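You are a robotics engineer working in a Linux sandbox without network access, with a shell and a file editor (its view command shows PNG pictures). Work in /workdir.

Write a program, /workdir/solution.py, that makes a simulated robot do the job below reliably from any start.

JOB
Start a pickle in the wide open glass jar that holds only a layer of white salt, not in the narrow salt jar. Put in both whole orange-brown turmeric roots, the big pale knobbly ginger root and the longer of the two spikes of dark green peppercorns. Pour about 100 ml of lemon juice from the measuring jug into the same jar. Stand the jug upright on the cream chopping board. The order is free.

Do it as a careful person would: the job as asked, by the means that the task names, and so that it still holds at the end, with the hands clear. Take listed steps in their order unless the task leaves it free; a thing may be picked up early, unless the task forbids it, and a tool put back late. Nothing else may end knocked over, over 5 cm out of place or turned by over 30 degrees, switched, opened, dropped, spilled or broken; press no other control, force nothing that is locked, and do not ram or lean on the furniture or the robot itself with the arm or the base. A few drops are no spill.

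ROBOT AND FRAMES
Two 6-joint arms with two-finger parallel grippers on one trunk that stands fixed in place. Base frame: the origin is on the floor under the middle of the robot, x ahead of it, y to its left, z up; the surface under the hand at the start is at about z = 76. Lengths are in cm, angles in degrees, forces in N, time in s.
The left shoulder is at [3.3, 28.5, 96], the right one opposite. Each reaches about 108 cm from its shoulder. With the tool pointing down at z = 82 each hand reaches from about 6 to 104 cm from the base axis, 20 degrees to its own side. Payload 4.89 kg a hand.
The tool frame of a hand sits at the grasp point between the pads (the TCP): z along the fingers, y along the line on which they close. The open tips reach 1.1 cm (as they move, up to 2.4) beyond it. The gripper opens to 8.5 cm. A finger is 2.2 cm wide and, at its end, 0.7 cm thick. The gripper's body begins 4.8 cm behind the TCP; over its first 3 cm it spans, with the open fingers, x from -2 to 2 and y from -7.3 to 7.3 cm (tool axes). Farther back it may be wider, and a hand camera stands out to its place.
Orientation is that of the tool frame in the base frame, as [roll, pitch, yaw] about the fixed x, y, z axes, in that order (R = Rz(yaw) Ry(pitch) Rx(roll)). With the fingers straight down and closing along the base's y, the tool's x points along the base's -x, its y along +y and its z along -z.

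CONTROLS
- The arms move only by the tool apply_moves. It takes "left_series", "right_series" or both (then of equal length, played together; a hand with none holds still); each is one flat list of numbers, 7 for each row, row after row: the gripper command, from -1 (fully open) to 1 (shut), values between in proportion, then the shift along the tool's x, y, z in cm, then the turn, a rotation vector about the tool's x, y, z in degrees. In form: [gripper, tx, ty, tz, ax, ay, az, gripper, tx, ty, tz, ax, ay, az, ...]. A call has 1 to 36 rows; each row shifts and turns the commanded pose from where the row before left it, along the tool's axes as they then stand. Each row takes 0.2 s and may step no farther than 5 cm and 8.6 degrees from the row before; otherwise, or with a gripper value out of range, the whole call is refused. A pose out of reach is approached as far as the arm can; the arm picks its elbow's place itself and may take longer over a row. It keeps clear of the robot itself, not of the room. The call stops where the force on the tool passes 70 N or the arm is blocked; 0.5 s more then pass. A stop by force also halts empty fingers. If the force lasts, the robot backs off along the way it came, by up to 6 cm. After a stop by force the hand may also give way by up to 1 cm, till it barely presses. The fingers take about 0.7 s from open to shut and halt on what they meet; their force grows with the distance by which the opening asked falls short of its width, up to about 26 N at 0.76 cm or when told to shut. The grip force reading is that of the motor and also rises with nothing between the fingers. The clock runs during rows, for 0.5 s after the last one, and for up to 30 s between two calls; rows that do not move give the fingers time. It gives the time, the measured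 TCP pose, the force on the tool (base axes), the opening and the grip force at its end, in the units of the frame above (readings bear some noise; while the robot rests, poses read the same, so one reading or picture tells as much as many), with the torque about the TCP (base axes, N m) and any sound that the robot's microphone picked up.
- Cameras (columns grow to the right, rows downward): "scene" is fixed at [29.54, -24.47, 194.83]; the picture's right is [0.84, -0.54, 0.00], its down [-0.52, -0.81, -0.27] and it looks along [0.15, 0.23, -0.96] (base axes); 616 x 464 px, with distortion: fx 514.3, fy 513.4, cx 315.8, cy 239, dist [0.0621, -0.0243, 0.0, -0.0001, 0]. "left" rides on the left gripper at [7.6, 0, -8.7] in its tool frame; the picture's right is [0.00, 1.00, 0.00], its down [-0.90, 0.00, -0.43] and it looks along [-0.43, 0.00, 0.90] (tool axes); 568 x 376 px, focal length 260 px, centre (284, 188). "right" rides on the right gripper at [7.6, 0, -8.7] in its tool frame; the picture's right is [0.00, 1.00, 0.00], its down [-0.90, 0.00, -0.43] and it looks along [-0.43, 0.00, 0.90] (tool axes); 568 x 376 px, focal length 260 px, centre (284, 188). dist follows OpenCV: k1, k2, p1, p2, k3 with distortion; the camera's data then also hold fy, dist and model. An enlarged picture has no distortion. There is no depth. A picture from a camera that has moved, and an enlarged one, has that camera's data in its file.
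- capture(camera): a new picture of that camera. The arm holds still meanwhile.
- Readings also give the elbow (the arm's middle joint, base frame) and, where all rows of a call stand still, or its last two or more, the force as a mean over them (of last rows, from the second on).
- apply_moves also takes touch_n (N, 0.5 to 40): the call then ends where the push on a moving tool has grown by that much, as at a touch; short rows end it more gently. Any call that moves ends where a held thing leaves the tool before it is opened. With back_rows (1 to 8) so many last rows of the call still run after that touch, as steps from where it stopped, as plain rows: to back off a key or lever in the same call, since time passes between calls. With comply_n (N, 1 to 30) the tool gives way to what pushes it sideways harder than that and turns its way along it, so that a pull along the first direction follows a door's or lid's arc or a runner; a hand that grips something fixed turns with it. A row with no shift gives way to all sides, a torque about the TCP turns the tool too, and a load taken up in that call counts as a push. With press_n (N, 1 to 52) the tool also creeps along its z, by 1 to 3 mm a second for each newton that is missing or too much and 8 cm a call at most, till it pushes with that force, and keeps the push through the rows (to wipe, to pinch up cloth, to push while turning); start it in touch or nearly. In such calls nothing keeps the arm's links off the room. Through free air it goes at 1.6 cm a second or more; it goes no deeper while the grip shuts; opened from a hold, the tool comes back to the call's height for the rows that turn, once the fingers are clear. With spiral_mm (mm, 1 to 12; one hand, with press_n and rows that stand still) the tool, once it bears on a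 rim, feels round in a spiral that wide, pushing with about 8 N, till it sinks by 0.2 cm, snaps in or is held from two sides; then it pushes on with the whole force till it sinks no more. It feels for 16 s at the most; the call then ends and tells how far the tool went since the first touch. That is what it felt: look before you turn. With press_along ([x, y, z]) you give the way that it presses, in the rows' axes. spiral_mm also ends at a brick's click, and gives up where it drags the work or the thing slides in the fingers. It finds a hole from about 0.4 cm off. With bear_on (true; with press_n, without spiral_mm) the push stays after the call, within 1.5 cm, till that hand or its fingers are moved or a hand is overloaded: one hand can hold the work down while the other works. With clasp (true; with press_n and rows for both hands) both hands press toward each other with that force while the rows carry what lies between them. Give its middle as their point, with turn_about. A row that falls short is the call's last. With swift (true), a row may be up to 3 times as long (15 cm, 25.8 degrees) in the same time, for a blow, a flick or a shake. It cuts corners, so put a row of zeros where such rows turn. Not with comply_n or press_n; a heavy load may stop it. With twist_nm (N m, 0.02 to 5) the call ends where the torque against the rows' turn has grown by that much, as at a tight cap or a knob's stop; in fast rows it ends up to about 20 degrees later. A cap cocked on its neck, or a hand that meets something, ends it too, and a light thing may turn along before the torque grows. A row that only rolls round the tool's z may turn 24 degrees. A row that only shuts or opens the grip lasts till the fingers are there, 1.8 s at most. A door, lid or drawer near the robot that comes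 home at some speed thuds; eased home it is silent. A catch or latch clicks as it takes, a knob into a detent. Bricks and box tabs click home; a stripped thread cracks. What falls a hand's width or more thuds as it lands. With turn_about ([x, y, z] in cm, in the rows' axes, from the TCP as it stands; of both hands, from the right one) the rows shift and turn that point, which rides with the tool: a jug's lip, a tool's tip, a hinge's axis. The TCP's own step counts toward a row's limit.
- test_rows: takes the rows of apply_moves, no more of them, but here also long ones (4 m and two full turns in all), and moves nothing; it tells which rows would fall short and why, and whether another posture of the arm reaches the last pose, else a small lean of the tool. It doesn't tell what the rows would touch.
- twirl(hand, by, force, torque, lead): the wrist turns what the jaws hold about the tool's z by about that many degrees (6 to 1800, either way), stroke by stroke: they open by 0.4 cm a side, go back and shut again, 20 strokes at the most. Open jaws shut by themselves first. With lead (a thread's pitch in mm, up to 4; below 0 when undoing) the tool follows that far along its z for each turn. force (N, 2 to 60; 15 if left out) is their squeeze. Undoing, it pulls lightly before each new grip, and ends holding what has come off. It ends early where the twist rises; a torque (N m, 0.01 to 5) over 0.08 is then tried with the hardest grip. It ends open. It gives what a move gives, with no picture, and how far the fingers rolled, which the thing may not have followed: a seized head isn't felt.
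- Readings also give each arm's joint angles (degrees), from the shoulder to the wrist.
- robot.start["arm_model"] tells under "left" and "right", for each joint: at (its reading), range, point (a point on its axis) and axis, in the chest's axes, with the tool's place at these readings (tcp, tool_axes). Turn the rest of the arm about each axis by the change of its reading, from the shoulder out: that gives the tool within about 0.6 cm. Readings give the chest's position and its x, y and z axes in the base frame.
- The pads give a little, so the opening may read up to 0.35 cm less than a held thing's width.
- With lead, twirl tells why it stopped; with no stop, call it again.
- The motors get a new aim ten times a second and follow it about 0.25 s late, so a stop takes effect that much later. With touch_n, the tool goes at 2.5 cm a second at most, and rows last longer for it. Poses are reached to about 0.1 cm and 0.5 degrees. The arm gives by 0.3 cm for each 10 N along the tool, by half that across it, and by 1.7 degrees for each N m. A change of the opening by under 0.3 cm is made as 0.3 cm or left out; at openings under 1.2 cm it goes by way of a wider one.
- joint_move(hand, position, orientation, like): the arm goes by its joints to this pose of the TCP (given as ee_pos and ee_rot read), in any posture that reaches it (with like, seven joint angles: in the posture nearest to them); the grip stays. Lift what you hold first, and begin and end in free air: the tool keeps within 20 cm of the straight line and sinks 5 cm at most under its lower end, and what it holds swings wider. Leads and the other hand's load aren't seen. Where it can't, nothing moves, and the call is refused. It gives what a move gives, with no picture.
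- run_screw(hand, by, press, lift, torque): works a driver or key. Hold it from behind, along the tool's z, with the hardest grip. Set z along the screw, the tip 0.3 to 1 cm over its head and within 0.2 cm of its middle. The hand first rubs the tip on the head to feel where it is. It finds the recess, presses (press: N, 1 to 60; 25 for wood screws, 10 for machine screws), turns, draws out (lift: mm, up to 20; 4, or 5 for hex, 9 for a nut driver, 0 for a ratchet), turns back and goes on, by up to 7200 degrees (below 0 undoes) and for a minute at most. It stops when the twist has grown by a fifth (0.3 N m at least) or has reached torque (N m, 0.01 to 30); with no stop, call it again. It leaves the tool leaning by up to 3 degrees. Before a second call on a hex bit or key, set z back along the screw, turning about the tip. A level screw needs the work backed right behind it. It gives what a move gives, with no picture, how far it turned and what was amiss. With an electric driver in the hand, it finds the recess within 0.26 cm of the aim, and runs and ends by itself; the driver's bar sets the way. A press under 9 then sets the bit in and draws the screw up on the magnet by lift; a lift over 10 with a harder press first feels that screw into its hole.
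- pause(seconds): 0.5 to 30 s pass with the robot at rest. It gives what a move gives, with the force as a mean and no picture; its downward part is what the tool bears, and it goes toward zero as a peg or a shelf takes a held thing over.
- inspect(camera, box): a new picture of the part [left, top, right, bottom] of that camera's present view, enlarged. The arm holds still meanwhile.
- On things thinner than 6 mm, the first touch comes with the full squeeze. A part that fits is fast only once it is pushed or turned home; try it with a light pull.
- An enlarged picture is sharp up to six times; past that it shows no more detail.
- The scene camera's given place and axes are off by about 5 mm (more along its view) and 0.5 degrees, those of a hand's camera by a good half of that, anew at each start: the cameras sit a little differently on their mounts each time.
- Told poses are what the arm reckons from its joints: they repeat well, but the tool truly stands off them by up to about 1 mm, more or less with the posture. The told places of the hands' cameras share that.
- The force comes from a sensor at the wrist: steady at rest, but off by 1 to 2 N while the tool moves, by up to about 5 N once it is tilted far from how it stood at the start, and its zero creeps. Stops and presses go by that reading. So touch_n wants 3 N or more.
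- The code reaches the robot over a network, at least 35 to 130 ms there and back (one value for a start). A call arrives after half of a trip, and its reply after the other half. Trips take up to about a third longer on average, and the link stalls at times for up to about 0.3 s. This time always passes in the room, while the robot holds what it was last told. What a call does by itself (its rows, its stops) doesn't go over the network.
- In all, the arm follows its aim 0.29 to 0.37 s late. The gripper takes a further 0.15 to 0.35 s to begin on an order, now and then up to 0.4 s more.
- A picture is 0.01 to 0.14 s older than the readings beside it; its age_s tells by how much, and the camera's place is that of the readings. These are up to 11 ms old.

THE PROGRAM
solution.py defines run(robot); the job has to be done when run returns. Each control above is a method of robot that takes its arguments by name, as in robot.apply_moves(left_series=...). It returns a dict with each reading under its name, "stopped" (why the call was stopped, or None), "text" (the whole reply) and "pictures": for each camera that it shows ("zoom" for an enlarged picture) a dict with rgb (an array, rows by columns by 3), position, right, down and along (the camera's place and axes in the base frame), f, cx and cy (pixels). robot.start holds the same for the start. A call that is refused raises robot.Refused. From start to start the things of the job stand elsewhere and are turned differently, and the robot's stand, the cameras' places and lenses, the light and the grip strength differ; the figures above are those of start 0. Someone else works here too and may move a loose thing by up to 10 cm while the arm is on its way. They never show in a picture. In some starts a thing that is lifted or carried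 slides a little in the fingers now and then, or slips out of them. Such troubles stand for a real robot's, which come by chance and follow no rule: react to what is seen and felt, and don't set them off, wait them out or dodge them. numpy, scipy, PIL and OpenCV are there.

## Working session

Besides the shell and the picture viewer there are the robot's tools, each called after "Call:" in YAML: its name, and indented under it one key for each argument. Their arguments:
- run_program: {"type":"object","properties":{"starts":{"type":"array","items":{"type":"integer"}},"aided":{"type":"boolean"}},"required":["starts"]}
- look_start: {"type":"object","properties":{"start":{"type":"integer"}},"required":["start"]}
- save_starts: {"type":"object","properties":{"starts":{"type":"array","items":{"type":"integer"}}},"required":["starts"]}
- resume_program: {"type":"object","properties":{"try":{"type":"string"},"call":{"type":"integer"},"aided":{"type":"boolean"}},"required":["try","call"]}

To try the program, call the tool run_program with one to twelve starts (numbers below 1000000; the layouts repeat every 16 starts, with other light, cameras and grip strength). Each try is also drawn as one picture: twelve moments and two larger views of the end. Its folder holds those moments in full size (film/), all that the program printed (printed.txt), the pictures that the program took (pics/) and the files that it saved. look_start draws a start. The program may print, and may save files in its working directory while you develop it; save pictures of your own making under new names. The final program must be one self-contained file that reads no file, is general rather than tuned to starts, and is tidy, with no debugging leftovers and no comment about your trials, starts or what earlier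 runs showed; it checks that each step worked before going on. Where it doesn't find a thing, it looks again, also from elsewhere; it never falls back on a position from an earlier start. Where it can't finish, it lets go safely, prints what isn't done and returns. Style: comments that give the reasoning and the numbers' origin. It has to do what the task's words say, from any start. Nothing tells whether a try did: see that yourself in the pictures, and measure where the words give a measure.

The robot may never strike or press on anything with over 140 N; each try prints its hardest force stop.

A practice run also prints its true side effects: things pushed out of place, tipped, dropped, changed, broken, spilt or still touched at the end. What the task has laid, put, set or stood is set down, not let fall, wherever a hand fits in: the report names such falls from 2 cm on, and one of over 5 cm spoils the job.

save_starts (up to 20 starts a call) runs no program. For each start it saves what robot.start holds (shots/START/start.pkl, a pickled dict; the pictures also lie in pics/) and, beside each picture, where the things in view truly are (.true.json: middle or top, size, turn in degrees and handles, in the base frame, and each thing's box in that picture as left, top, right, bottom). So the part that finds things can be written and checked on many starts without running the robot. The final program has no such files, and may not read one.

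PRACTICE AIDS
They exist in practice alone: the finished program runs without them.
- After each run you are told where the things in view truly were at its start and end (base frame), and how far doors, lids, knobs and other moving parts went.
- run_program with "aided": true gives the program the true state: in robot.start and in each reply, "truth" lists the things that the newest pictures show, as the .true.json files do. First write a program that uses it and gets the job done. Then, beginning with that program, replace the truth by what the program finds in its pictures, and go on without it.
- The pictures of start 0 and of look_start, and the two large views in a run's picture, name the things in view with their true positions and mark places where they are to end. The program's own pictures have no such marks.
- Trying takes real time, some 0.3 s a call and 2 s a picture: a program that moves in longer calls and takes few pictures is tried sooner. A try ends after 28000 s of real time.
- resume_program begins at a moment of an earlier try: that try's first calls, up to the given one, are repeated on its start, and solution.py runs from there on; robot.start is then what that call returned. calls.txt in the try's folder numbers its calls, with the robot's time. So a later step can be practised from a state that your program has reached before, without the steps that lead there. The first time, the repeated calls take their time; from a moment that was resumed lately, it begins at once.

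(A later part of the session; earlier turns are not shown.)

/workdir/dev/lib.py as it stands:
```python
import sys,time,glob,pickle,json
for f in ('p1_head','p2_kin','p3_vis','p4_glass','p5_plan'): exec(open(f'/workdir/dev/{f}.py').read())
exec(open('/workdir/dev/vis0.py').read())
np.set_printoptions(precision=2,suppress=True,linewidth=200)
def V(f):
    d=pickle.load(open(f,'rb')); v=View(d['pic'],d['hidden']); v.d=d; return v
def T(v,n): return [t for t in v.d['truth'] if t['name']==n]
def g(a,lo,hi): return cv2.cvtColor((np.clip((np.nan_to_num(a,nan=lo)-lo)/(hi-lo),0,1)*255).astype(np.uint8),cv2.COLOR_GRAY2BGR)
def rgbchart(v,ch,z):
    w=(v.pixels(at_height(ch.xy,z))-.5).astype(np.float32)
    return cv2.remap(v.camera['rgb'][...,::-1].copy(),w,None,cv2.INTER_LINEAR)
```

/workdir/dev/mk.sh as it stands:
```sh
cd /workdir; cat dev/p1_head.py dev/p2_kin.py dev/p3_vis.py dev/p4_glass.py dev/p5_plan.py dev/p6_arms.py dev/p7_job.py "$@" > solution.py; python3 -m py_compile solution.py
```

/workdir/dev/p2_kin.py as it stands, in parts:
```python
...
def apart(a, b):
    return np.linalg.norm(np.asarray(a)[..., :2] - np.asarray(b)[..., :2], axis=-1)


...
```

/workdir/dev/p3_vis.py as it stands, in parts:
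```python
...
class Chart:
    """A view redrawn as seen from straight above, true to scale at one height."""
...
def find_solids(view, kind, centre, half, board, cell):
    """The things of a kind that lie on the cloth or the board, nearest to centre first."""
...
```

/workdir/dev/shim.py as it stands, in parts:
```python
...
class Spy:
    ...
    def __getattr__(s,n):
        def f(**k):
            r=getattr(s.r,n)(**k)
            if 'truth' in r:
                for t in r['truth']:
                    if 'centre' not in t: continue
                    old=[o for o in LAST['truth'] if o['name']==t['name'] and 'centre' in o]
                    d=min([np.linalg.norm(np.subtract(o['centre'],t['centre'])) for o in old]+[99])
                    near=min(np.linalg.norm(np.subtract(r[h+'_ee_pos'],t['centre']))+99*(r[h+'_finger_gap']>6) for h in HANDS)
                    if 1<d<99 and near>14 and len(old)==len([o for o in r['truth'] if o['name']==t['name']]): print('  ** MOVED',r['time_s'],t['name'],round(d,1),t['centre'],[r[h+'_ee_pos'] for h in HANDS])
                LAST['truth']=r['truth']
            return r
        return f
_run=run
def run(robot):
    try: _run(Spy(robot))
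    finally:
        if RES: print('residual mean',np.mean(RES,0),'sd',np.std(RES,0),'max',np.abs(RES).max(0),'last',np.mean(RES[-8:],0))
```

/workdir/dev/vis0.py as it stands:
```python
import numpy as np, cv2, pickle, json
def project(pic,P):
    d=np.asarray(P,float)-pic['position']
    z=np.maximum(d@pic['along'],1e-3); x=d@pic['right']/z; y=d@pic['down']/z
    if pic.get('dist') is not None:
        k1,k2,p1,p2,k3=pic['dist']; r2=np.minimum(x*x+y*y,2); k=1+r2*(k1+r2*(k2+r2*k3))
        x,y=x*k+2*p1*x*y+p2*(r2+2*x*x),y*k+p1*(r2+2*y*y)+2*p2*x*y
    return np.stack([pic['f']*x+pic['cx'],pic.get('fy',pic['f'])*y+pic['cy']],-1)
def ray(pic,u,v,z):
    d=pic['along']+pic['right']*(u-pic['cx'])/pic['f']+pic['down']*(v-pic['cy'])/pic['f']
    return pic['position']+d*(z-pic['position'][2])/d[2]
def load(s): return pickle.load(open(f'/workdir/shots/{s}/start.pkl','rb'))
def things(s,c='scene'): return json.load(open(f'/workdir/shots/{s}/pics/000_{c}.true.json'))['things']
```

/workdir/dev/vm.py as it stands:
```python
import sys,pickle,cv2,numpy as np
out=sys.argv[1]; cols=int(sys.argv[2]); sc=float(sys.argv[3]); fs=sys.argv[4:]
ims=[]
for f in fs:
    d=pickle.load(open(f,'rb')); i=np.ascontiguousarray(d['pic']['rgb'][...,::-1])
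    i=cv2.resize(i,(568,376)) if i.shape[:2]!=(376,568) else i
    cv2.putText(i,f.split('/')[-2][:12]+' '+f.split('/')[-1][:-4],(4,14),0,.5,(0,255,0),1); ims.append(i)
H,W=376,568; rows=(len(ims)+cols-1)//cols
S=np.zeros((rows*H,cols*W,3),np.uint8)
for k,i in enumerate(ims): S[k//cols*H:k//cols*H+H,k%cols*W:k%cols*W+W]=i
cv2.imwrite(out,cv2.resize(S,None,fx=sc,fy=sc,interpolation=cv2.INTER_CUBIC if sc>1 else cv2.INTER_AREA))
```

Call:
run_program:
  starts: [1,2,3,4,5,6,7,8]
  aided: true

```text
start 1: the program crashed; ended at 5 s after 3 calls; force stops 0; side effects: none; picture: runs/010_start1/film.png
truly, at the start (base frame, cm): turmeric root middle [52.6, -17.7, 76.8], turned 98.0 degrees; wide jar middle [71.6, 7.2, 83.6], turned 53.0 degrees; turmeric root middle [68.4, -43.5, 76.8], turned -102.0 degrees; ginger root middle [62.2, -20.5, 77.4], turned -76.0 degrees; green pepper spike middle [93.6, -24.3, 77.4], turned -156.0 degrees; measuring jug middle [46.2, -3.1, 81.8], turned 163.0 degrees; chopping board top [89.9, -22.7, 76.8], turned 88.0 degrees; orange lid middle [78.0, -54.0, 88.9], turned 90.0 degrees
truly, at the end (base frame, cm): turmeric root middle [52.6, -17.7, 76.8], turned 98.0 degrees; wide jar middle [71.6, 7.2, 83.6], turned 53.0 degrees; turmeric root middle [68.4, -43.5, 76.8], turned -102.0 degrees; ginger root middle [62.2, -20.5, 77.4], turned -76.0 degrees; green pepper spike middle [93.6, -24.3, 77.4], turned -156.0 degrees; measuring jug middle [46.2, -3.1, 81.8], turned 163.0 degrees; chopping board top [89.9, -22.7, 76.8], turned 88.0 degrees
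residual mean [-0.07  0.04  0.05  0.2  -0.05  0.05] sd [0.03 0.06 0.02 0.   0.15 0.05] max [0.1  0.09 0.06 0.2  0.2  0.1 ] last [-0.07  0.04  0.05  0.2  -0.05  0.05]
Traceback (most recent call last):
  File "solution.py", line 1093, in run
    try: _run(Spy(robot))
         ~~~~^^^^^^^^^^^^
  File "solution.py", line 1038, in run
    job.survey()
    ~~~~~~~~~~^^
  File "solution.py", line 931, in survey
    view = self.arms.look("scene")
  File "solution.py", line 1062, in look
    v=_look(self,camera,load,around); LAST['n']+=1
  File "solution.py", line 844, in look
    return View(self.robot.capture(camera=camera)["pictures"][camera], hidden)
                ~~~~~~~~~~~~~~~~~~^^^^^^^^^^^^^^^
  File "solution.py", line 1086, in f
    near=min(np.linalg.norm(np.subtract(r[h+'_ee_pos'],t['centre']))+99*(r[h+'_finger_gap']>6) for h in HANDS)
  File "solution.py", line 1086, in <genexpr>
    near=min(np.linalg.norm(np.subtract(r[h+'_ee_pos'],t['centre']))+99*(r[h+'_finger_gap']>6) for h in HANDS)
                                        ~^^^^^^^^^^^^^
KeyError: 'left_ee_pos'

start 2: the program crashed; ended at 5 s after 3 calls; force stops 0; side effects: none; picture: runs/010_start2/film.png
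truly, at the start (base frame, cm): turmeric root middle [32.9, -14.4, 76.8], turned -26.0 degrees; wide jar middle [51.4, 7.7, 83.6], turned -140.0 degrees; turmeric root middle [52.9, -22.8, 76.8], turned 74.0 degrees; ginger root middle [53.6, -33.8, 77.4], turned 111.0 degrees; green pepper spike middle [85.3, -17.1, 77.4], turned -29.0 degrees; measuring jug middle [32.8, 0.2, 81.8], turned 0.0 degrees; chopping board top [79.8, -12.7, 76.8], turned 88.0 degrees; orange lid middle [68.0, -44.0, 88.9], turned 90.0 degrees; small pickle jar middle [68.0, -44.0, 82.9], turned 90.0 degrees
truly, at the end (base frame, cm): turmeric root middle [32.9, -14.4, 76.8], turned -26.0 degrees; wide jar middle [51.4, 7.7, 83.6], turned -140.0 degrees; turmeric root middle [52.9, -22.8, 76.8], turned 74.0 degrees; ginger root middle [53.6, -33.8, 77.4], turned 111.0 degrees; green pepper spike middle [85.3, -17.1, 77.4], turned -29.0 degrees; measuring jug middle [32.8, 0.2, 81.8], turned 0.0 degrees; chopping board top [79.8, -12.7, 76.8], turned 88.0 degrees
residual mean [-0.05 -0.09  0.05  0.25  0.    0.05] sd [0.04 0.05 0.01 0.05 0.2  0.05] max [0.09 0.14 0.06 0.3  0.2  0.1 ] last [-0.05 -0.09  0.05  0.25  0.    0.05]
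Traceback (most recent call last):
  File "solution.py", line 1093, in run
    try: _run(Spy(robot))
         ~~~~^^^^^^^^^^^^
  File "solution.py", line 1038, in run
    job.survey()
    ~~~~~~~~~~^^
  File "solution.py", line 931, in survey
    view = self.arms.look("scene")
  File "solution.py", line 1062, in look
    v=_look(self,camera,load,around); LAST['n']+=1
  File "solution.py", line 844, in look
    return View(self.robot.capture(camera=camera)["pictures"][camera], hidden)
                ~~~~~~~~~~~~~~~~~~^^^^^^^^^^^^^^^
  File "solution.py", line 1086, in f
    near=min(np.linalg.norm(np.subtract(r[h+'_ee_pos'],t['centre']))+99*(r[h+'_finger_gap']>6) for h in HANDS)
  File "solution.py", line 1086, in <genexpr>
    near=min(np.linalg.norm(np.subtract(r[h+'_ee_pos'],t['centre']))+99*(r[h+'_finger_gap']>6) for h in HANDS)
                                        ~^^^^^^^^^^^^^
KeyError: 'left_ee_pos'

start 3: the program crashed; ended at 5 s after 3 calls; force stops 0; side effects: none; picture: runs/010_start3/film.png
truly, at the start (base frame, cm): turmeric root middle [77.9, -6.7, 76.8], turned 139.0 degrees; wide jar middle [56.7, 16.3, 83.6], turned -74.0 degrees; turmeric root middle [48.9, -12.7, 76.8], turned 3.0 degrees; ginger root middle [83.9, -21.2, 77.4], turned -133.0 degrees; green pepper spike middle [91.1, 14.8, 77.4], turned 95.0 degrees; measuring jug middle [66.6, -0.8, 81.8], turned -166.0 degrees; chopping board top [93.8, 12.1, 76.8], turned 133.0 degrees
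truly, at the end (base frame, cm): turmeric root middle [77.9, -6.7, 76.8], turned 139.0 degrees; wide jar middle [56.7, 16.3, 83.6], turned -74.0 degrees; turmeric root middle [48.9, -12.7, 76.8], turned 3.0 degrees; ginger root middle [83.9, -21.2, 77.4], turned -133.0 degrees; green pepper spike middle [91.1, 14.8, 77.4], turned 95.0 degrees; measuring jug middle [66.6, -0.8, 81.8], turned -166.0 degrees; chopping board top [93.8, 12.1, 76.8], turned 133.0 degrees
residual mean [ 0.   -0.03  0.01  0.25 -0.   -0.  ] sd [0.01 0.04 0.01 0.05 0.2  0.  ] max [0.01 0.07 0.01 0.3  0.2  0.  ] last [ 0.   -0.03  0.01  0.25 -0.   -0.  ]
Traceback (most recent call last):
  File "solution.py", line 1093, in run
    try: _run(Spy(robot))
         ~~~~^^^^^^^^^^^^
  File "solution.py", line 1038, in run
    job.survey()
    ~~~~~~~~~~^^
  File "solution.py", line 931, in survey
    view = self.arms.look("scene")
  File "solution.py", line 1062, in look
    v=_look(self,camera,load,around); LAST['n']+=1
  File "solution.py", line 844, in look
    return View(self.robot.capture(camera=camera)["pictures"][camera], hidden)
                ~~~~~~~~~~~~~~~~~~^^^^^^^^^^^^^^^
  File "solution.py", line 1086, in f
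    near=min(np.linalg.norm(np.subtract(r[h+'_ee_pos'],t['centre']))+99*(r[h+'_finger_gap']>6) for h in HANDS)
  File "solution.py", line 1086, in <genexpr>
    near=min(np.linalg.norm(np.subtract(r[h+'_ee_pos'],t['centre']))+99*(r[h+'_finger_gap']>6) for h in HANDS)
                                        ~^^^^^^^^^^^^^
KeyError: 'left_ee_pos'

start 4: the program crashed; ended at 5 s after 3 calls; force stops 0; side effects: none; picture: runs/010_start4/film.png
truly, at the start (base frame, cm): turmeric root middle [62.5, -13.2, 76.8], turned -36.0 degrees; wide jar middle [71.9, 11.9, 83.6], turned -177.0 degrees; turmeric root middle [41.8, -37.9, 76.8], turned 24.0 degrees; ginger root middle [70.4, -23.0, 77.4], turned -10.0 degrees; green pepper spike middle [83.0, -17.9, 77.4], turned -176.0 degrees; measuring jug middle [54.0, -0.9, 81.8], turned -30.0 degrees; chopping board top [89.8, -17.8, 76.8], turned 88.0 degrees
truly, at the end (base frame, cm): turmeric root middle [62.5, -13.2, 76.8], turned -36.0 degrees; wide jar middle [71.9, 11.9, 83.6], turned -177.0 degrees; turmeric root middle [41.8, -37.9, 76.8], turned 24.0 degrees; ginger root middle [70.4, -23.0, 77.4], turned -10.0 degrees; green pepper spike middle [83.0, -17.9, 77.4], turned -176.0 degrees; measuring jug middle [54.0, -0.9, 81.8], turned -30.0 degrees; chopping board top [89.8, -17.8, 76.8], turned 88.0 degrees
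residual mean [-0.01 -0.01 -0.03  0.25  0.    0.  ] sd [0.04 0.01 0.   0.05 0.2  0.  ] max [0.05 0.02 0.03 0.3  0.2  0.  ] last [-0.01 -0.01 -0.03  0.25  0.    0.  ]
Traceback (most recent call last):
  File "solution.py", line 1093, in run
    try: _run(Spy(robot))
         ~~~~^^^^^^^^^^^^
  File "solution.py", line 1038, in run
    job.survey()
    ~~~~~~~~~~^^
  File "solution.py", line 931, in survey
    view = self.arms.look("scene")
  File "solution.py", line 1062, in look
    v=_look(self,camera,load,around); LAST['n']+=1
  File "solution.py", line 844, in look
    return View(self.robot.capture(camera=camera)["pictures"][camera], hidden)
                ~~~~~~~~~~~~~~~~~~^^^^^^^^^^^^^^^
  File "solution.py", line 1086, in f
    near=min(np.linalg.norm(np.subtract(r[h+'_ee_pos'],t['centre']))+99*(r[h+'_finger_gap']>6) for h in HANDS)
  File "solution.py", line 1086, in <genexpr>
    near=min(np.linalg.norm(np.subtract(r[h+'_ee_pos'],t['centre']))+99*(r[h+'_finger_gap']>6) for h in HANDS)
                                        ~^^^^^^^^^^^^^
KeyError: 'left_ee_pos'

start 5: the program crashed; ended at 5 s after 3 calls; force stops 0; side effects: none; picture: runs/010_start5/film.png
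truly, at the start (base frame, cm): turmeric root middle [45.2, -0.3, 76.8], turned -64.0 degrees; wide jar middle [67.2, 20.9, 83.6], turned -88.0 degrees; turmeric root middle [59.2, -19.8, 76.8], turned -47.0 degrees; ginger root middle [56.5, -2.6, 77.4], turned 44.0 degrees; green pepper spike middle [89.7, -10.4, 77.4], turned 122.0 degrees; measuring jug middle [42.7, 12.9, 81.8], turned -110.0 degrees; chopping board top [84.8, -7.8, 76.8], turned 88.0 degrees
truly, at the end (base frame, cm): turmeric root middle [45.2, -0.3, 76.8], turned -64.0 degrees; wide jar middle [67.2, 20.9, 83.6], turned -88.0 degrees; turmeric root middle [59.2, -19.8, 76.8], turned -47.0 degrees; ginger root middle [56.5, -2.6, 77.4], turned 44.0 degrees; green pepper spike middle [89.7, -10.4, 77.4], turned 122.0 degrees; measuring jug middle [42.7, 12.9, 81.8], turned -110.0 degrees; chopping board top [84.8, -7.8, 76.8], turned 88.0 degrees
residual mean [-0.04 -0.04  0.02  0.25  0.05  0.05] sd [0.02 0.11 0.02 0.05 0.15 0.05] max [0.06 0.16 0.05 0.3  0.2  0.1 ] last [-0.04 -0.04  0.02  0.25  0.05  0.05]
Traceback (most recent call last):
  File "solution.py", line 1093, in run
    try: _run(Spy(robot))
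         ~~~~^^^^^^^^^^^^
  File "solution.py", line 1038, in run
    job.survey()
    ~~~~~~~~~~^^
  File "solution.py", line 931, in survey
    view = self.arms.look("scene")
  File "solution.py", line 1062, in look
    v=_look(self,camera,load,around); LAST['n']+=1
  File "solution.py", line 844, in look
    return View(self.robot.capture(camera=camera)["pictures"][camera], hidden)
                ~~~~~~~~~~~~~~~~~~^^^^^^^^^^^^^^^
  File "solution.py", line 1086, in f
    near=min(np.linalg.norm(np.subtract(r[h+'_ee_pos'],t['centre']))+99*(r[h+'_finger_gap']>6) for h in HANDS)
  File "solution.py", line 1086, in <genexpr>
    near=min(np.linalg.norm(np.subtract(r[h+'_ee_pos'],t['centre']))+99*(r[h+'_finger_gap']>6) for h in HANDS)
                                        ~^^^^^^^^^^^^^
KeyError: 'left_ee_pos'

start 6: the program crashed; ended at 6 s after 3 calls; force stops 0; side effects: none; picture: runs/010_start6/film.png
truly, at the start (base frame, cm): turmeric root middle [35.8, -26.3, 76.8], turned -168.0 degrees; wide jar middle [65.2, 22.4, 83.6], turned -35.0 degrees; turmeric root middle [32.2, -12.4, 76.8], turned 9.0 degrees; ginger root middle [58.5, -23.2, 77.4], turned 16.0 degrees; green pepper spike middle [76.5, -10.8, 77.4], turned -104.0 degrees; measuring jug middle [33.8, 5.5, 81.8], turned 107.0 degrees; chopping board top [79.8, -12.8, 76.8], turned 88.0 degrees; orange lid middle [68.0, -44.0, 88.9], turned 90.0 degrees
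truly, at the end (base frame, cm): turmeric root middle [35.8, -26.3, 76.8], turned -168.0 degrees; wide jar middle [65.2, 22.4, 83.6], turned -35.0 degrees; turmeric root middle [32.2, -12.4, 76.8], turned 9.0 degrees; ginger root middle [58.5, -23.2, 77.4], turned 16.0 degrees; green pepper spike middle [76.5, -10.8, 77.4], turned -104.0 degrees; measuring jug middle [33.8, 5.5, 81.8], turned 107.0 degrees; chopping board top [79.8, -12.8, 76.8], turned 88.0 degrees
residual mean [-0.01 -0.05 -0.05  0.05 -0.15 -0.  ] sd [0.04 0.02 0.   0.05 0.15 0.  ] max [0.05 0.07 0.05 0.1  0.3  0.  ] last [-0.01 -0.05 -0.05  0.05 -0.15 -0.  ]
Traceback (most recent call last):
  File "solution.py", line 1093, in run
    try: _run(Spy(robot))
         ~~~~^^^^^^^^^^^^
  File "solution.py", line 1038, in run
    job.survey()
    ~~~~~~~~~~^^
  File "solution.py", line 931, in survey
    view = self.arms.look("scene")
  File "solution.py", line 1062, in look
    v=_look(self,camera,load,around); LAST['n']+=1
  File "solution.py", line 844, in look
    return View(self.robot.capture(camera=camera)["pictures"][camera], hidden)
                ~~~~~~~~~~~~~~~~~~^^^^^^^^^^^^^^^
  File "solution.py", line 1086, in f
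    near=min(np.linalg.norm(np.subtract(r[h+'_ee_pos'],t['centre']))+99*(r[h+'_finger_gap']>6) for h in HANDS)
  File "solution.py", line 1086, in <genexpr>
    near=min(np.linalg.norm(np.subtract(r[h+'_ee_pos'],t['centre']))+99*(r[h+'_finger_gap']>6) for h in HANDS)
                                        ~^^^^^^^^^^^^^
KeyError: 'left_ee_pos'

start 7: the program crashed; ended at 6 s after 3 calls; force stops 0; side effects: none; picture: runs/010_start7/film.png
truly, at the start (base frame, cm): turmeric root middle [38.4, 8.2, 76.8], turned 31.0 degrees; wide jar middle [60.1, 22.0, 83.6], turned 90.0 degrees; turmeric root middle [28.5, 2.0, 76.8], turned -134.0 degrees; ginger root middle [52.5, -25.2, 77.4], turned 63.0 degrees; green pepper spike middle [71.6, -8.4, 77.4], turned 165.0 degrees; measuring jug middle [50.0, 2.2, 81.8], turned -95.0 degrees; chopping board top [79.8, -12.8, 76.8], turned 88.0 degrees
truly, at the end (base frame, cm): turmeric root middle [38.4, 8.2, 76.8], turned 31.0 degrees; wide jar middle [60.1, 22.0, 83.6], turned 90.0 degrees; turmeric root middle [28.5, 2.0, 76.8], turned -134.0 degrees; ginger root middle [52.5, -25.2, 77.4], turned 63.0 degrees; green pepper spike middle [71.6, -8.4, 77.4], turned 165.0 degrees; measuring jug middle [50.0, 2.2, 81.8], turned -95.0 degrees; chopping board top [79.8, -12.8, 76.8], turned 88.0 degrees
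residual mean [-0.03  0.02 -0.01  0.2  -0.   -0.  ] sd [0.03 0.09 0.04 0.   0.2  0.  ] max [0.05 0.1  0.05 0.2  0.2  0.  ] last [-0.03  0.02 -0.01  0.2  -0.   -0.  ]
Traceback (most recent call last):
  File "solution.py", line 1093, in run
    try: _run(Spy(robot))
         ~~~~^^^^^^^^^^^^
  File "solution.py", line 1038, in run
    job.survey()
    ~~~~~~~~~~^^
  File "solution.py", line 931, in survey
    view = self.arms.look("scene")
  File "solution.py", line 1062, in look
    v=_look(self,camera,load,around); LAST['n']+=1
  File "solution.py", line 844, in look
    return View(self.robot.capture(camera=camera)["pictures"][camera], hidden)
                ~~~~~~~~~~~~~~~~~~^^^^^^^^^^^^^^^
  File "solution.py", line 1086, in f
    near=min(np.linalg.norm(np.subtract(r[h+'_ee_pos'],t['centre']))+99*(r[h+'_finger_gap']>6) for h in HANDS)
  File "solution.py", line 1086, in <genexpr>
    near=min(np.linalg.norm(np.subtract(r[h+'_ee_pos'],t['centre']))+99*(r[h+'_finger_gap']>6) for h in HANDS)
                                        ~^^^^^^^^^^^^^
KeyError: 'left_ee_pos'

start 8: the program crashed; ended at 5 s after 3 calls; force stops 0; side effects: none; picture: runs/010_start8/film.png
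truly, at the start (base frame, cm): turmeric root middle [48.1, -18.8, 76.8], turned 114.0 degrees; wide jar middle [56.8, 22.6, 83.6], turned -74.0 degrees; turmeric root middle [58.3, -20.3, 76.8], turned -99.0 degrees; ginger root middle [84.3, -17.5, 77.4], turned -55.0 degrees; green pepper spike middle [88.5, 12.4, 77.4], turned -138.0 degrees; measuring jug middle [57.9, -0.4, 81.8], turned 75.0 degrees; chopping board top [93.8, 12.1, 76.8], turned 133.0 degrees
truly, at the end (base frame, cm): turmeric root middle [48.1, -18.8, 76.8], turned 114.0 degrees; wide jar middle [56.8, 22.6, 83.6], turned -74.0 degrees; turmeric root middle [58.3, -20.3, 76.8], turned -99.0 degrees; ginger root middle [84.3, -17.5, 77.4], turned -55.0 degrees; green pepper spike middle [88.5, 12.4, 77.4], turned -138.0 degrees; measuring jug middle [57.9, -0.4, 81.8], turned 75.0 degrees; chopping board top [93.8, 12.1, 76.8], turned 133.0 degrees
residual mean [-0.03 -0.    0.02  0.15 -0.   -0.  ] sd [0.01 0.   0.02 0.05 0.2  0.  ] max [0.04 0.01 0.03 0.2  0.2  0.  ] last [-0.03 -0.    0.02  0.15 -0.   -0.  ]
Traceback (most recent call last):
  File "solution.py", line 1093, in run
    try: _run(Spy(robot))
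         ~~~~^^^^^^^^^^^^
  File "solution.py", line 1038, in run
    job.survey()
    ~~~~~~~~~~^^
  File "solution.py", line 931, in survey
    view = self.arms.look("scene")
  File "solution.py", line 1062, in look
    v=_look(self,camera,load,around); LAST['n']+=1
  File "solution.py", line 844, in look
    return View(self.robot.capture(camera=camera)["pictures"][camera], hidden)
                ~~~~~~~~~~~~~~~~~~^^^^^^^^^^^^^^^
  File "solution.py", line 1086, in f
    near=min(np.linalg.norm(np.subtract(r[h+'_ee_pos'],t['centre']))+99*(r[h+'_finger_gap']>6) for h in HANDS)
  File "solution.py", line 1086, in <genexpr>
    near=min(np.linalg.norm(np.subtract(r[h+'_ee_pos'],t['centre']))+99*(r[h+'_finger_gap']>6) for h in HANDS)
                                        ~^^^^^^^^^^^^^
KeyError: 'left_ee_pos'
```

```bash
cd /workdir; python3 - <<'E'
p='dev/shim.py'; s=open(p).read()
s=s.replace("if 'truth' in r:\n","if 'truth' in r and 'left_ee_pos' in r:\n")
a=s.index("_run=run")
s=s[:a]+'''_run=run
def run(robot):
    import traceback, contextlib
    with open('log.txt','w') as f, contextlib.redirect_stdout(f):
        try: _run(Spy(robot)); end='ok'
        except Exception as e: traceback.print_exc(file=f); end=repr(e)
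    print(end)
'''
open(p,'w').write(s)
E
sh dev/mk.sh dev/shim.py dev/pourtest.py; rm -rf runs/010_*
```

```text
(no output)
```

Call:
run_program:
  starts: [1,2]
  aided: true

```text
start 1: the program ran to its end; ended at 175 s after 102 calls; force stops 0; side effects: jug is still touched; picture: runs/011_start1/film.png
truly, at the start (base frame, cm): turmeric root middle [52.6, -17.7, 76.8], turned 98.0 degrees; wide jar middle [71.6, 7.2, 83.6], turned 53.0 degrees; turmeric root middle [68.4, -43.5, 76.8], turned -102.0 degrees; ginger root middle [62.2, -20.5, 77.4], turned -76.0 degrees; green pepper spike middle [93.6, -24.3, 77.4], turned -156.0 degrees; measuring jug middle [46.2, -3.1, 81.8], turned 163.0 degrees; chopping board top [89.9, -22.7, 76.8], turned 88.0 degrees; orange lid middle [78.0, -54.0, 88.9], turned 90.0 degrees
truly, at the end (base frame, cm): turmeric root middle [71.3, 11.2, 78.2], turned 92.0 degrees; wide jar middle [71.6, 7.2, 83.6], turned 53.0 degrees; turmeric root middle [68.9, -43.3, 76.8], turned -139.0 degrees; ginger root middle [62.2, -20.6, 77.4], turned -82.0 degrees; green pepper spike middle [69.7, 6.1, 78.1], turned -114.0 degrees; measuring jug middle [62.6, 24.1, 90.0], turned 121.0 degrees; chopping board top [89.9, -22.7, 76.8], turned 88.0 degrees; lemon middle [95.5, 30.5, 78.3], turned 95.0 degrees; lighter middle [90.6, 5.2, 76.6], turned 68.0 degrees
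truly, parts that move: lighter button slides from 0 (shut) to 4 (open) mm: -0 at the start, -0 to -0 on the way, -0 at the end
Trouble('no free way for the arm')

start 2: the program ran to its end; ended at 213 s after 114 calls; force stops 0; side effects: none; picture: runs/011_start2/film.png
truly, at the start (base frame, cm): turmeric root middle [32.9, -14.4, 76.8], turned -26.0 degrees; wide jar middle [51.4, 7.7, 83.6], turned -140.0 degrees; turmeric root middle [52.9, -22.8, 76.8], turned 74.0 degrees; ginger root middle [53.6, -33.8, 77.4], turned 111.0 degrees; green pepper spike middle [85.3, -17.1, 77.4], turned -29.0 degrees; measuring jug middle [32.8, 0.2, 81.8], turned 0.0 degrees; chopping board top [79.8, -12.7, 76.8], turned 88.0 degrees; orange lid middle [68.0, -44.0, 88.9], turned 90.0 degrees; small pickle jar middle [68.0, -44.0, 82.9], turned 90.0 degrees
truly, at the end (base frame, cm): turmeric root middle [48.1, 5.7, 77.4], turned -143.0 degrees; wide jar middle [51.4, 7.7, 83.6], turned -140.0 degrees; turmeric root middle [52.6, -22.4, 76.8], turned 84.0 degrees; ginger root middle [52.6, 7.2, 80.3], turned 152.0 degrees; measuring jug middle [80.7, -12.7, 82.6], turned 133.0 degrees
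truly, parts that move: lighter button slides from 0 (shut) to 4 (open) mm: -0 at the start, -0 to -0 on the way, -0 at the end
ok
```

```bash
cd /workdir; cut -c1-230 runs/011_start1/log.txt | grep -v '^  File\|^    '; echo; cut -c1-230 runs/011_start2/log.txt; ls runs/011_start1 | tr '\n' ' '
```

```text
[12] pick turmeric right [ 52.76 -17.8   78.58   0.    -0.   -10.  ] 3.15
[20] gripped 2.16
[21] lifted 1.65
[25] jar None [(0.25, 0.84)]
[25] lower 0 [ 0.   -0.2  -1.54] -120
[30] low True 1.65 [([72.0, 7.1, 87.3], -9.0, 31), ([68.4, -43.5, 76.8], -102.0, 7)]
[35] jar [-0.12  0.09] [(0.3, 1.0)]
[35] after [([71.2, 11.3, 78.2], 94.0, 43), ([68.4, -43.5, 76.8], -102.0, 7)]
  ** MOVED 40.1 peppercorn 7.5 [83.5, -5.6, 76.3] [[29.89, 54.01, 118.0], [68.1, -43.31, 87.7]]
[40] pick turmeric right [ 68.45 -43.49  78.58   0.    -0.   -90.  ] 4.32
  !! play 47.7 take stopped in row 2 (right hand): the held thing left the tool; the commanded pose is now the measured one [ 0.22  0.04  1.28  0.9   0.2  -0.1 ] [-0.3, 0.3, 2.5] []
[48] gripped 0.0
  !! play 48.8 take stopped in row 3 (right hand): the held thing left the tool; the commanded pose is now the measured one [-0.01 -0.06 -2.65  0.4   0.1  -0.1 ] [0.0, 0.1, -0.4] []
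[49] lifted 0.0
[53] jar None [(0.22, 0.86)]
[53] lower 0 [-0.8 -0.2 -1.7] -120
[59] low True 0.0 [([71.2, 11.3, 78.2], 94.0, 44), ([68.9, -43.3, 76.8], -139.0, 7)]
[64] jar [-0.12  0.06] [(0.32, 1.0)]
[64] after [([71.2, 11.3, 78.2], 94.0, 44), ([68.9, -43.3, 76.8], -139.0, 7)]
[71] pick spike right [ 92.1  -23.61  79.45   0.    -0.   -10.  ] 1.01
  ** MOVED 73.7 peppercorn 21.4 [82.3, -30.5, 76.3] [[29.89, 54.01, 118.0], [92.07, -23.66, 88.48]]
  ** MOVED 73.7 peppercorn 6.8 [100.7, -8.0, 76.3] [[29.89, 54.01, 118.0], [92.07, -23.66, 88.48]]
[79] gripped 1.11
[80] lifted 1.11
[84] jar None [(0.24, 0.86)]
[84] lower 45 [0.   0.2  0.15] -120
[90] low True 1.08 [([71.6, 7.7, 88.8], 93.0, 48)]
[96] jar [-0.12  0.06] [(0.31, 1.0)]
[96] after [([69.6, 6.1, 78.1], -112.0, 161)]
[107] pick ginger left [ 61.42 -16.45  78.58   0.    -0.   -80.  ] 4.63
[116] gripped 4.56
  !! play 116.5 take stopped in row 3 (left hand): the held thing left the tool; the commanded pose is now the measured one [-0.01  0.05 -3.4   0.2   0.03  0.  ] [0.0, -0.5, -0.4] []
[116] lifted 3.43
[122] jar [0.48 0.12] [(0.5, 0.76)]
[122] lower 70 [-0.8  -0.2   2.45] 60
[129] low True 0.0 [([62.2, -20.6, 77.4], -82.0, 0)]
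[136] jar [0.47 0.18] [(0.41, 1.0)]
[136] after [([62.2, -20.6, 77.4], -82.0, 0)]
[138] jug (array([0.59, 0.11]), np.float64(0.7), array([ 0.05, -1.22]), 271) [(0.46, 1.0), (69, 65, 54, 47, 0.02)]
[138] jugplan left 1 44.94 8.43 [] [np.float64(18.857178450771997)]
[138] jugplan left -1 44.94 8.43 [(np.float64(5.3438464440536215), 50)] [np.float64(18.857178450771997)]
[138] jugplan right 1 40.82 8.39 [(np.float64(17.417557930910895), -60)] [3.0]
[138] jugplan right -1 28.68 8.39 [] [3.0]
[145] jug (array([0.47, 0.42]), np.float64(0.6), array([ 0.61, -2.28]), 269) [(0.56, 0.84), (68, 66, 49, 49, 0.02)]
[147] jug (array([0.39, 0.37]), np.float64(1.5), array([ 0.46, -1.77]), 273) [(0.53, 0.78), (53, 53, 30, 30, 0.018)]
[153] jug held 3.97
[156] lifted [([46.1, -3.1, 89.8], 163.0, 0)]
[161] pour 302.51 46.97 55.5
[171] poured [([66.7, 16.8, 96.3], 121.0, 36)]
[174] back [([62.6, 24.1, 90.0], 121.0, 5)] 90.4
Traceback (most recent call last):
<run_path>.Trouble: no free way for the arm

[11] pick turmeric right [ 32.85 -14.74  78.58   0.     0.    40.  ] 3.33
[19] gripped 3.19
[20] lifted 3.19
[25] jar [0.38 0.2 ] [(0.51, 0.81)]
[25] lower 0 [ 0.   -0.2  -1.39] -180
[29] low True 3.19 [([51.3, 7.9, 88.1], 113.0, 11), ([52.9, -22.8, 76.8], 74.0, 7)]
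[33] jar [0.36 0.22] [(0.54, 1.0)]
[33] after [([48.3, 5.5, 77.4], -155.0, 147), ([52.9, -22.8, 76.8], 74.0, 7)]
[45] pick turmeric right [  52.85  -22.51   78.58   -0.     -0.   -140.  ] 4.87
[53] gripped 4.2
  !! play 54.0 take stopped in row 3 (right hand): the held thing left the tool; the commanded pose is now the measured one [-0.1   0.03 -3.9   0.15  0.13 -0.1 ] [0.3, -0.6, 0.2] []
[54] lifted 0.04
[64] jar [0.34 0.2 ] [(0.54, 0.8)]
[64] lower 15 [-0.8  -0.2   2.41] -180
[67] low True 0.0 [([48.3, 5.5, 77.3], -155.0, 147), ([52.6, -22.4, 76.8], 84.0, 7)]
[71] jar [0.36 0.19] [(0.53, 1.0)]
[71] after [([48.3, 5.5, 77.3], -155.0, 147), ([52.6, -22.4, 76.8], 84.0, 7)]
[78] pick spike right [ 86.34 -19.08  79.45  -0.     0.   120.  ] 1.5
[86] gripped 1.12
[87] lifted 1.12
[90] jar [0.34 0.22] [(0.53, 0.8)]
[90] lower 60 [0.   0.2  0.83] -180
[97] low True 1.12 [([52.6, 8.4, 89.0], 45.0, 62)]
[102] jar [0.32 0.21] [(0.54, 1.0)]
[102] after [([52.4, 6.5, 78.1], 130.0, 159)]
[121] pick ginger right [ 54.83 -38.23  78.58  -0.     0.   110.  ] 4.72
[128] gripped 4.6
[130] lifted 4.6
[135] jar [-0.31  0.15] [(0.41, 0.89)]
[135] lower 70 [-0.4   0.2   2.45] -45
[142] low True 4.55 [([51.2, 7.7, 88.7], -30.0, 73)]
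  ** MOVED 144.2 ginger root 8.3 [52.7, 6.9, 80.6] [[29.91, 53.95, 118.0], [51.05, 8.22, 93.65]]
[148] jar [-0.32  0.14] [(0.4, 1.0)]
[148] after [([52.7, 6.9, 80.6], 151.0, 136)]
[150] jug (array([-0.35, -0.  ]), np.float64(0.3), array([-1.22, -0.14]), 233) [(0.32, 1.0), (78, 70, 58, 46, 0.021)]
[150] jugplan left 1 38.99 3.14 [(0, 0)] [6]
[150] jugplan left -1 38.99 3.14 [(0, 0)] [6]
[150] jugplan right 1 39.51 3.14 [(np.float64(5.60632001988847), -180)] [3.0]
[150] jugplan right -1 39.51 3.14 [(np.float64(9.963621046203588), -180)] [3.0]
[158] jug (array([ 0.38, -0.11]), np.float64(0.8), array([-1.14,  0.28]), 246) [(0.62, 0.84), (67, 66, 49, 49, 0.018)]
[160] jug (array([ 0.36, -0.12]), np.float64(-42.6), array([-1.51,  0.12]), 245) [(0.55, 0.8), (45, 39, 32, 32, 0.019)]
[166] jug held 3.96
[169] lifted [([32.9, 0.2, 89.8], 0.0, 1)]
[178] pour 275.41 49.43 57.81
[188] poured [([41.3, 7.8, 96.7], -179.0, 35)]
[192] back [([32.0, 7.8, 90.1], -180.0, 2)] 90.4
[199] over board [([80.3, -10.7, 89.0], 120.0, 4)] 89.6
  !! play 204.2 jug_steps stopped in row 16 (left hand): the force on the tool changed by as much as was asked; the commanded pose now l [ 0.06  0.03  1.36  0.51 -0.28 -0.  ] [0.2, 0.1, -0.8] []
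[204] set False 0.86 [0.2, 0.1, -0.8]
  ** MOVED 205.8 measuring jug 1.3 [80.6, -12.2, 82.7] [[77.96, -6.75, 88.17], [30.01, -54.03, 117.75]]
[208] jug (array([0.24, 0.48]), np.float64(-0.3), array([ 0.37, -2.25]), 164) [(0.57, 1.0), (83, 81, 44, 42, 0.019)]
calls.txt film film.png log.txt pics printed.txt solution.py v001_survey-run.pkl v002_take-run.pkl v003_take-run.pkl v004_take-run.pkl v005_look_for_jar-lower_into_jar.pkl v006_lower_into_jar-run.pkl v007_look_for_jar-lower_into_jar.pkl v008_take-run.pkl v009_take-run.pkl v010_take-run.pkl v011_look_for_jar-lower_into_jar.pkl v012_lower_into_jar-run.pkl v013_look_for_jar-lower_into_jar.pkl v014_take-run.pkl v015_take-run.pkl v016_take-run.pkl v017_look_for_jar-lower_into_jar.pkl v018_lower_into_jar-run.pkl v019_look_for_jar-lower_into_jar.pkl v020_take-run.pkl v021_take-run.pkl v022_take-run.pkl v023_look_for_jar-lower_into_jar.pkl v024_lower_into_jar-run.pkl v025_look_for_jar-lower_into_jar.pkl v026_look_for_jug-jug_steps.pkl v027_look_for_jug-jug_steps.pkl v028_look_for_jug-jug_steps.pkl v029_jug_steps-run.pkl v030_jug_steps-run.pkl v031_own-POUR.pkl v032_zoom.pkl v033_POUR-jug_steps.pkl v034_own-POUR.pkl v035_zoom.pkl 
```

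```bash
cd /workdir; python3 dev/vm.py v/a.png 4 0.85 runs/011_start1/v00[349]* runs/011_start1/v010* runs/011_start1/v02[12]*  runs/011_start1/v03[0134]* runs/011_start2/v00[34]* runs/011_start2/v00[9]* runs/011_start2/v01[01]* runs/011_start1/v005*; grep -n "" runs/011_start1/calls.txt | sed -n '58,66p' | cut -c1-200
```

```text
58:58 93.7 s apply_moves
59:59 95.6 s apply_moves
60:60 95.7 s inspect
61:61 97.9 s apply_moves
62:62 98.0 s capture
63:63 102.6 s apply_moves
64:64 107.3 s apply_moves
65:65 107.4 s capture
66:66 109.7 s apply_moves
```

View /workdir/v/a.png

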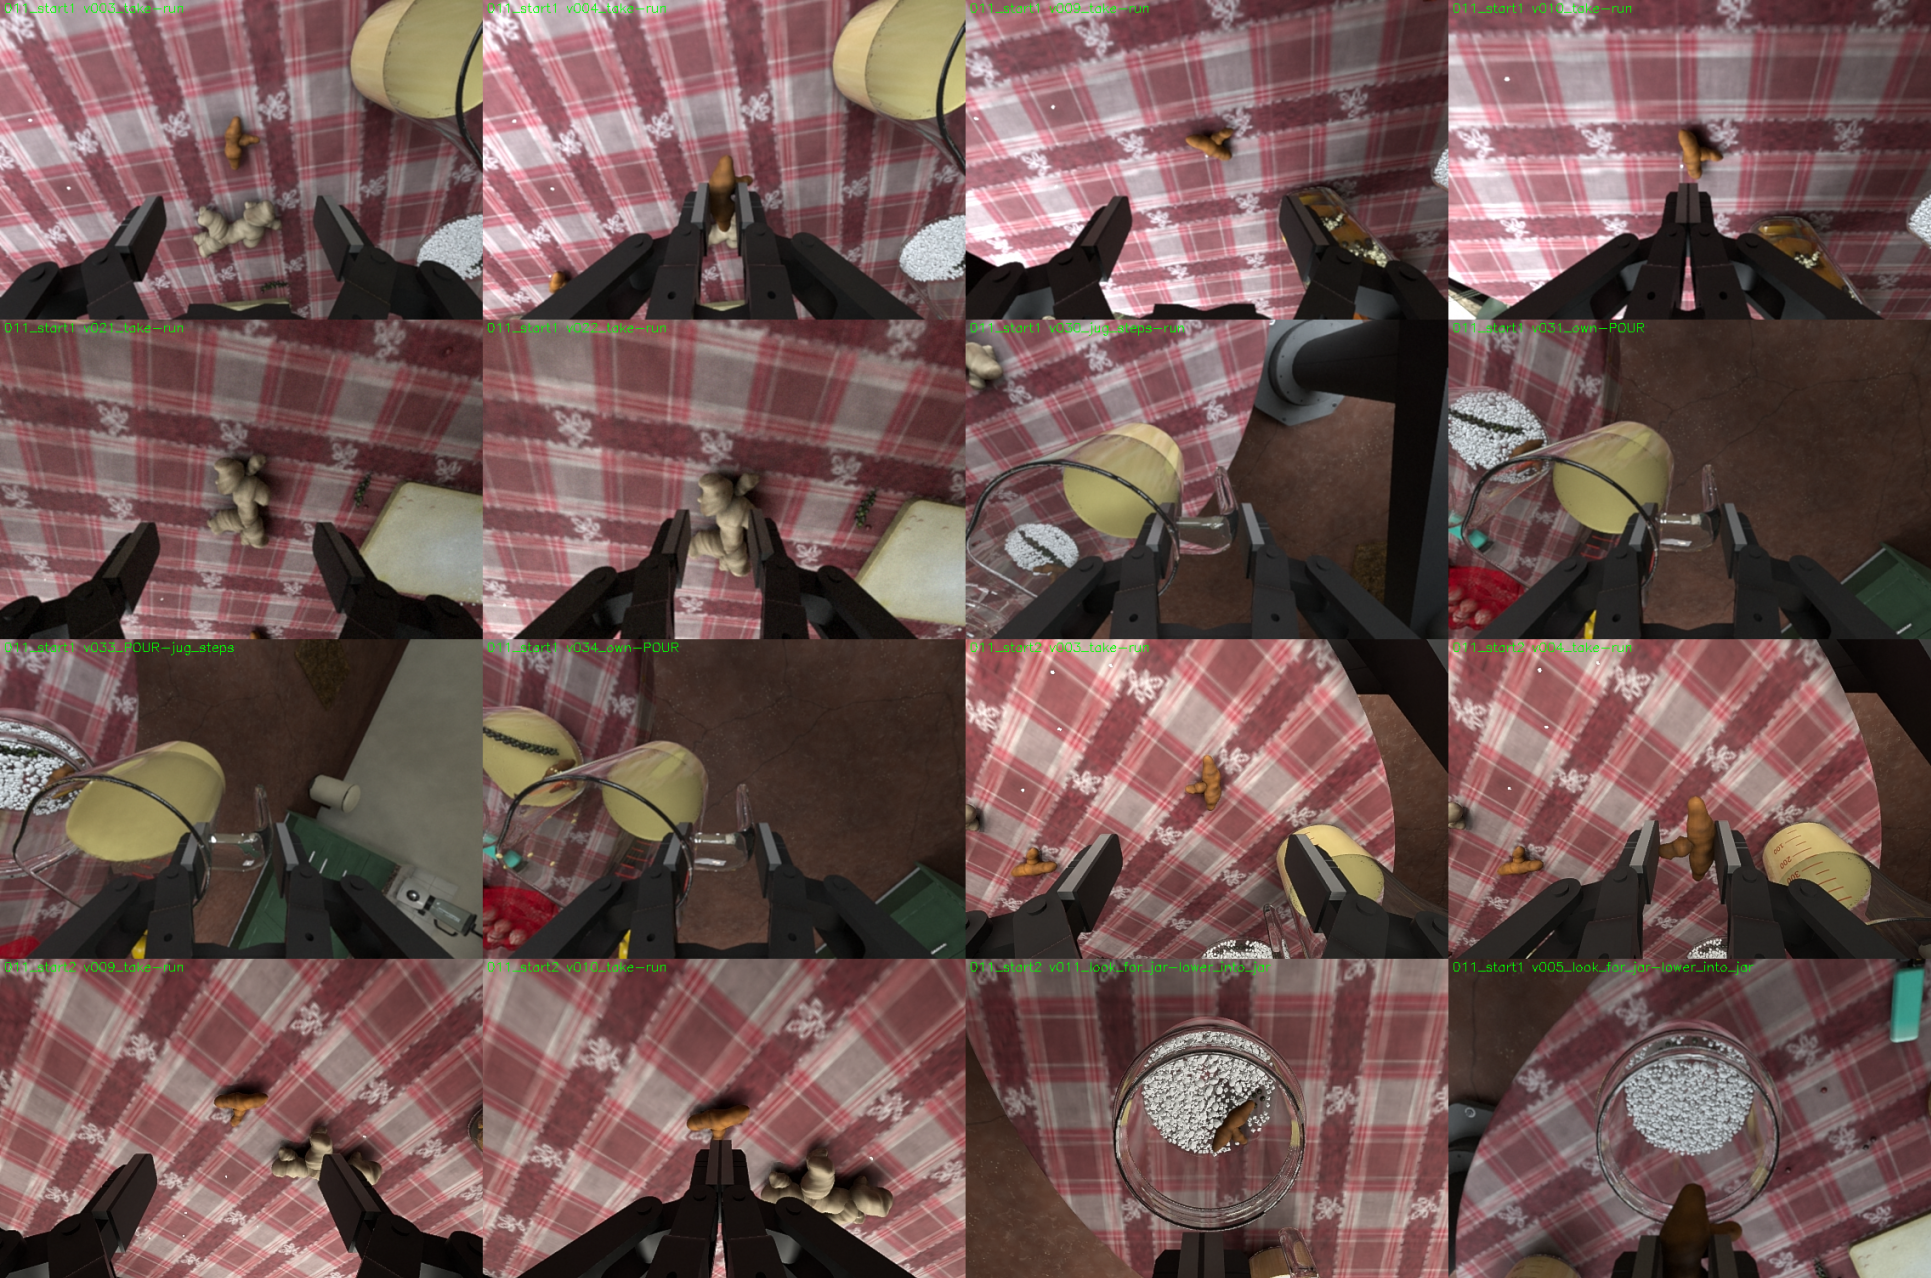

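```bash
cd /workdir; cat > dev/t.py <<'E'
exec(open('/workdir/dev/lib.py').read())
from collections import Counter
c=Counter()
for s in range(16):
    for t in things(s):
        if any(k in t['name'] for k in ('turmeric','ginger','spike','jar','jug')): c[(t['name'],tuple(t['size']))]+=1
for k in sorted(c): print(k,c[k])
NAME={'turmeric':'turmeric root','spike':'green pepper spike','ginger':'ginger root'}
ims=[]
for f,kind in (('009_start0/v003','turmeric'),('009_start0/v009','turmeric'),('011_start1/v003','turmeric'),('011_start1/v009','turmeric'),('011_start2/v003','turmeric'),('011_start2/v009','turmeric'),('009_start0/v018','ginger'),('011_start1/v021','ginger'),('011_start2/v021','ginger'),('011_start1/v003','ginger')):
    v=V(glob.glob(f'runs/{f}*')[0]); t=min(T(v,NAME[kind]),key=lambda t:apart(t['centre'],v.d['pose']))
    ch=Chart(v,t['centre'][2],np.array(t['centre']),7,.04)
    im=cv2.convertScaleAbs(rgbchart(v,ch,t['centre'][2]),alpha=1.4)
    F=find_solids(v,kind,np.array(t['centre'][:2]),5,None,.08)
    if F:
        m=np.zeros(im.shape[:2],np.uint8); q=np.round((F[0].points-t['centre'][:2])/.04+175).astype(int); m[q[:,0],q[:,1]]=1; m=cv2.dilate(m,np.ones((2,2)))
        cv2.drawContours(im,cv2.findContours(m,cv2.RETR_EXTERNAL,cv2.CHAIN_APPROX_NONE)[0],-1,(0,255,0),1)
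    ims.append(cv2.warpAffine(im,cv2.getRotationMatrix2D((175,175),-t['yaw'],1),(351,351))); print(t)
cv2.imwrite('v/a.png',np.vstack([np.hstack(ims[:5]),np.hstack(ims[5:])]))
E
python3 dev/t.py
```

```text
('big pickle jar', (12.8, 12.8, 20.5)) 1
('ginger root', (10.6, 6.8, 2.9)) 16
('green pepper spike', (3.9, 1.5, 1.0)) 1
('green pepper spike', (7.3, 5.9, 1.2)) 16
('measuring jug', (13.8, 9.6, 11.6)) 16
('small pickle jar', (7.0, 7.0, 13.8)) 4
('turmeric root', (3.4, 4.6, 1.6)) 16
('turmeric root', (3.6, 5.2, 1.7)) 16
('wide jar', (12.1, 12.1, 15.2)) 16
{'name': 'turmeric root', 'centre': [25.2, -8.9, 76.8], 'size': [3.6, 5.2, 1.7], 'yaw': 32.0, 'tilt': 1, 'foot_top_z': [75.9, 77.7]}
{'name': 'turmeric root', 'centre': [59.3, -24.4, 76.8], 'size': [3.4, 4.6, 1.6], 'yaw': -99.0, 'tilt': 7, 'foot_top_z': [75.7, 77.9]}
{'name': 'turmeric root', 'centre': [52.6, -17.7, 76.8], 'size': [3.6, 5.2, 1.7], 'yaw': 98.0, 'tilt': 1, 'foot_top_z': [75.9, 77.7]}
{'name': 'turmeric root', 'centre': [68.4, -43.5, 76.8], 'size': [3.4, 4.6, 1.6], 'yaw': -102.0, 'tilt': 7, 'foot_top_z': [75.7, 77.9]}
{'name': 'turmeric root', 'centre': [32.9, -14.4, 76.8], 'size': [3.6, 5.2, 1.7], 'yaw': -26.0, 'tilt': 1, 'foot_top_z': [75.9, 77.7]}
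{'name': 'turmeric root', 'centre': [52.9, -22.8, 76.8], 'size': [3.4, 4.6, 1.6], 'yaw': 74.0, 'tilt': 7, 'foot_top_z': [75.7, 77.9]}
{'name': 'ginger root', 'centre': [50.5, -33.6, 77.4], 'size': [10.6, 6.8, 2.9], 'yaw': 96.0, 'tilt': 0, 'foot_top_z': [76.0, 78.9]}
{'name': 'ginger root', 'centre': [62.2, -20.5, 77.4], 'size': [10.6, 6.8, 2.9], 'yaw': -76.0, 'tilt': 0, 'foot_top_z': [76.0, 78.9]}
{'name': 'ginger root', 'centre': [53.6, -33.8, 77.4], 'size': [10.6, 6.8, 2.9], 'yaw': 111.0, 'tilt': 0, 'foot_top_z': [76.0, 78.9]}
{'name': 'ginger root', 'centre': [62.2, -20.5, 77.4], 'size': [10.6, 6.8, 2.9], 'yaw': -76.0, 'tilt': 0, 'foot_top_z': [76.0, 78.9]}
```

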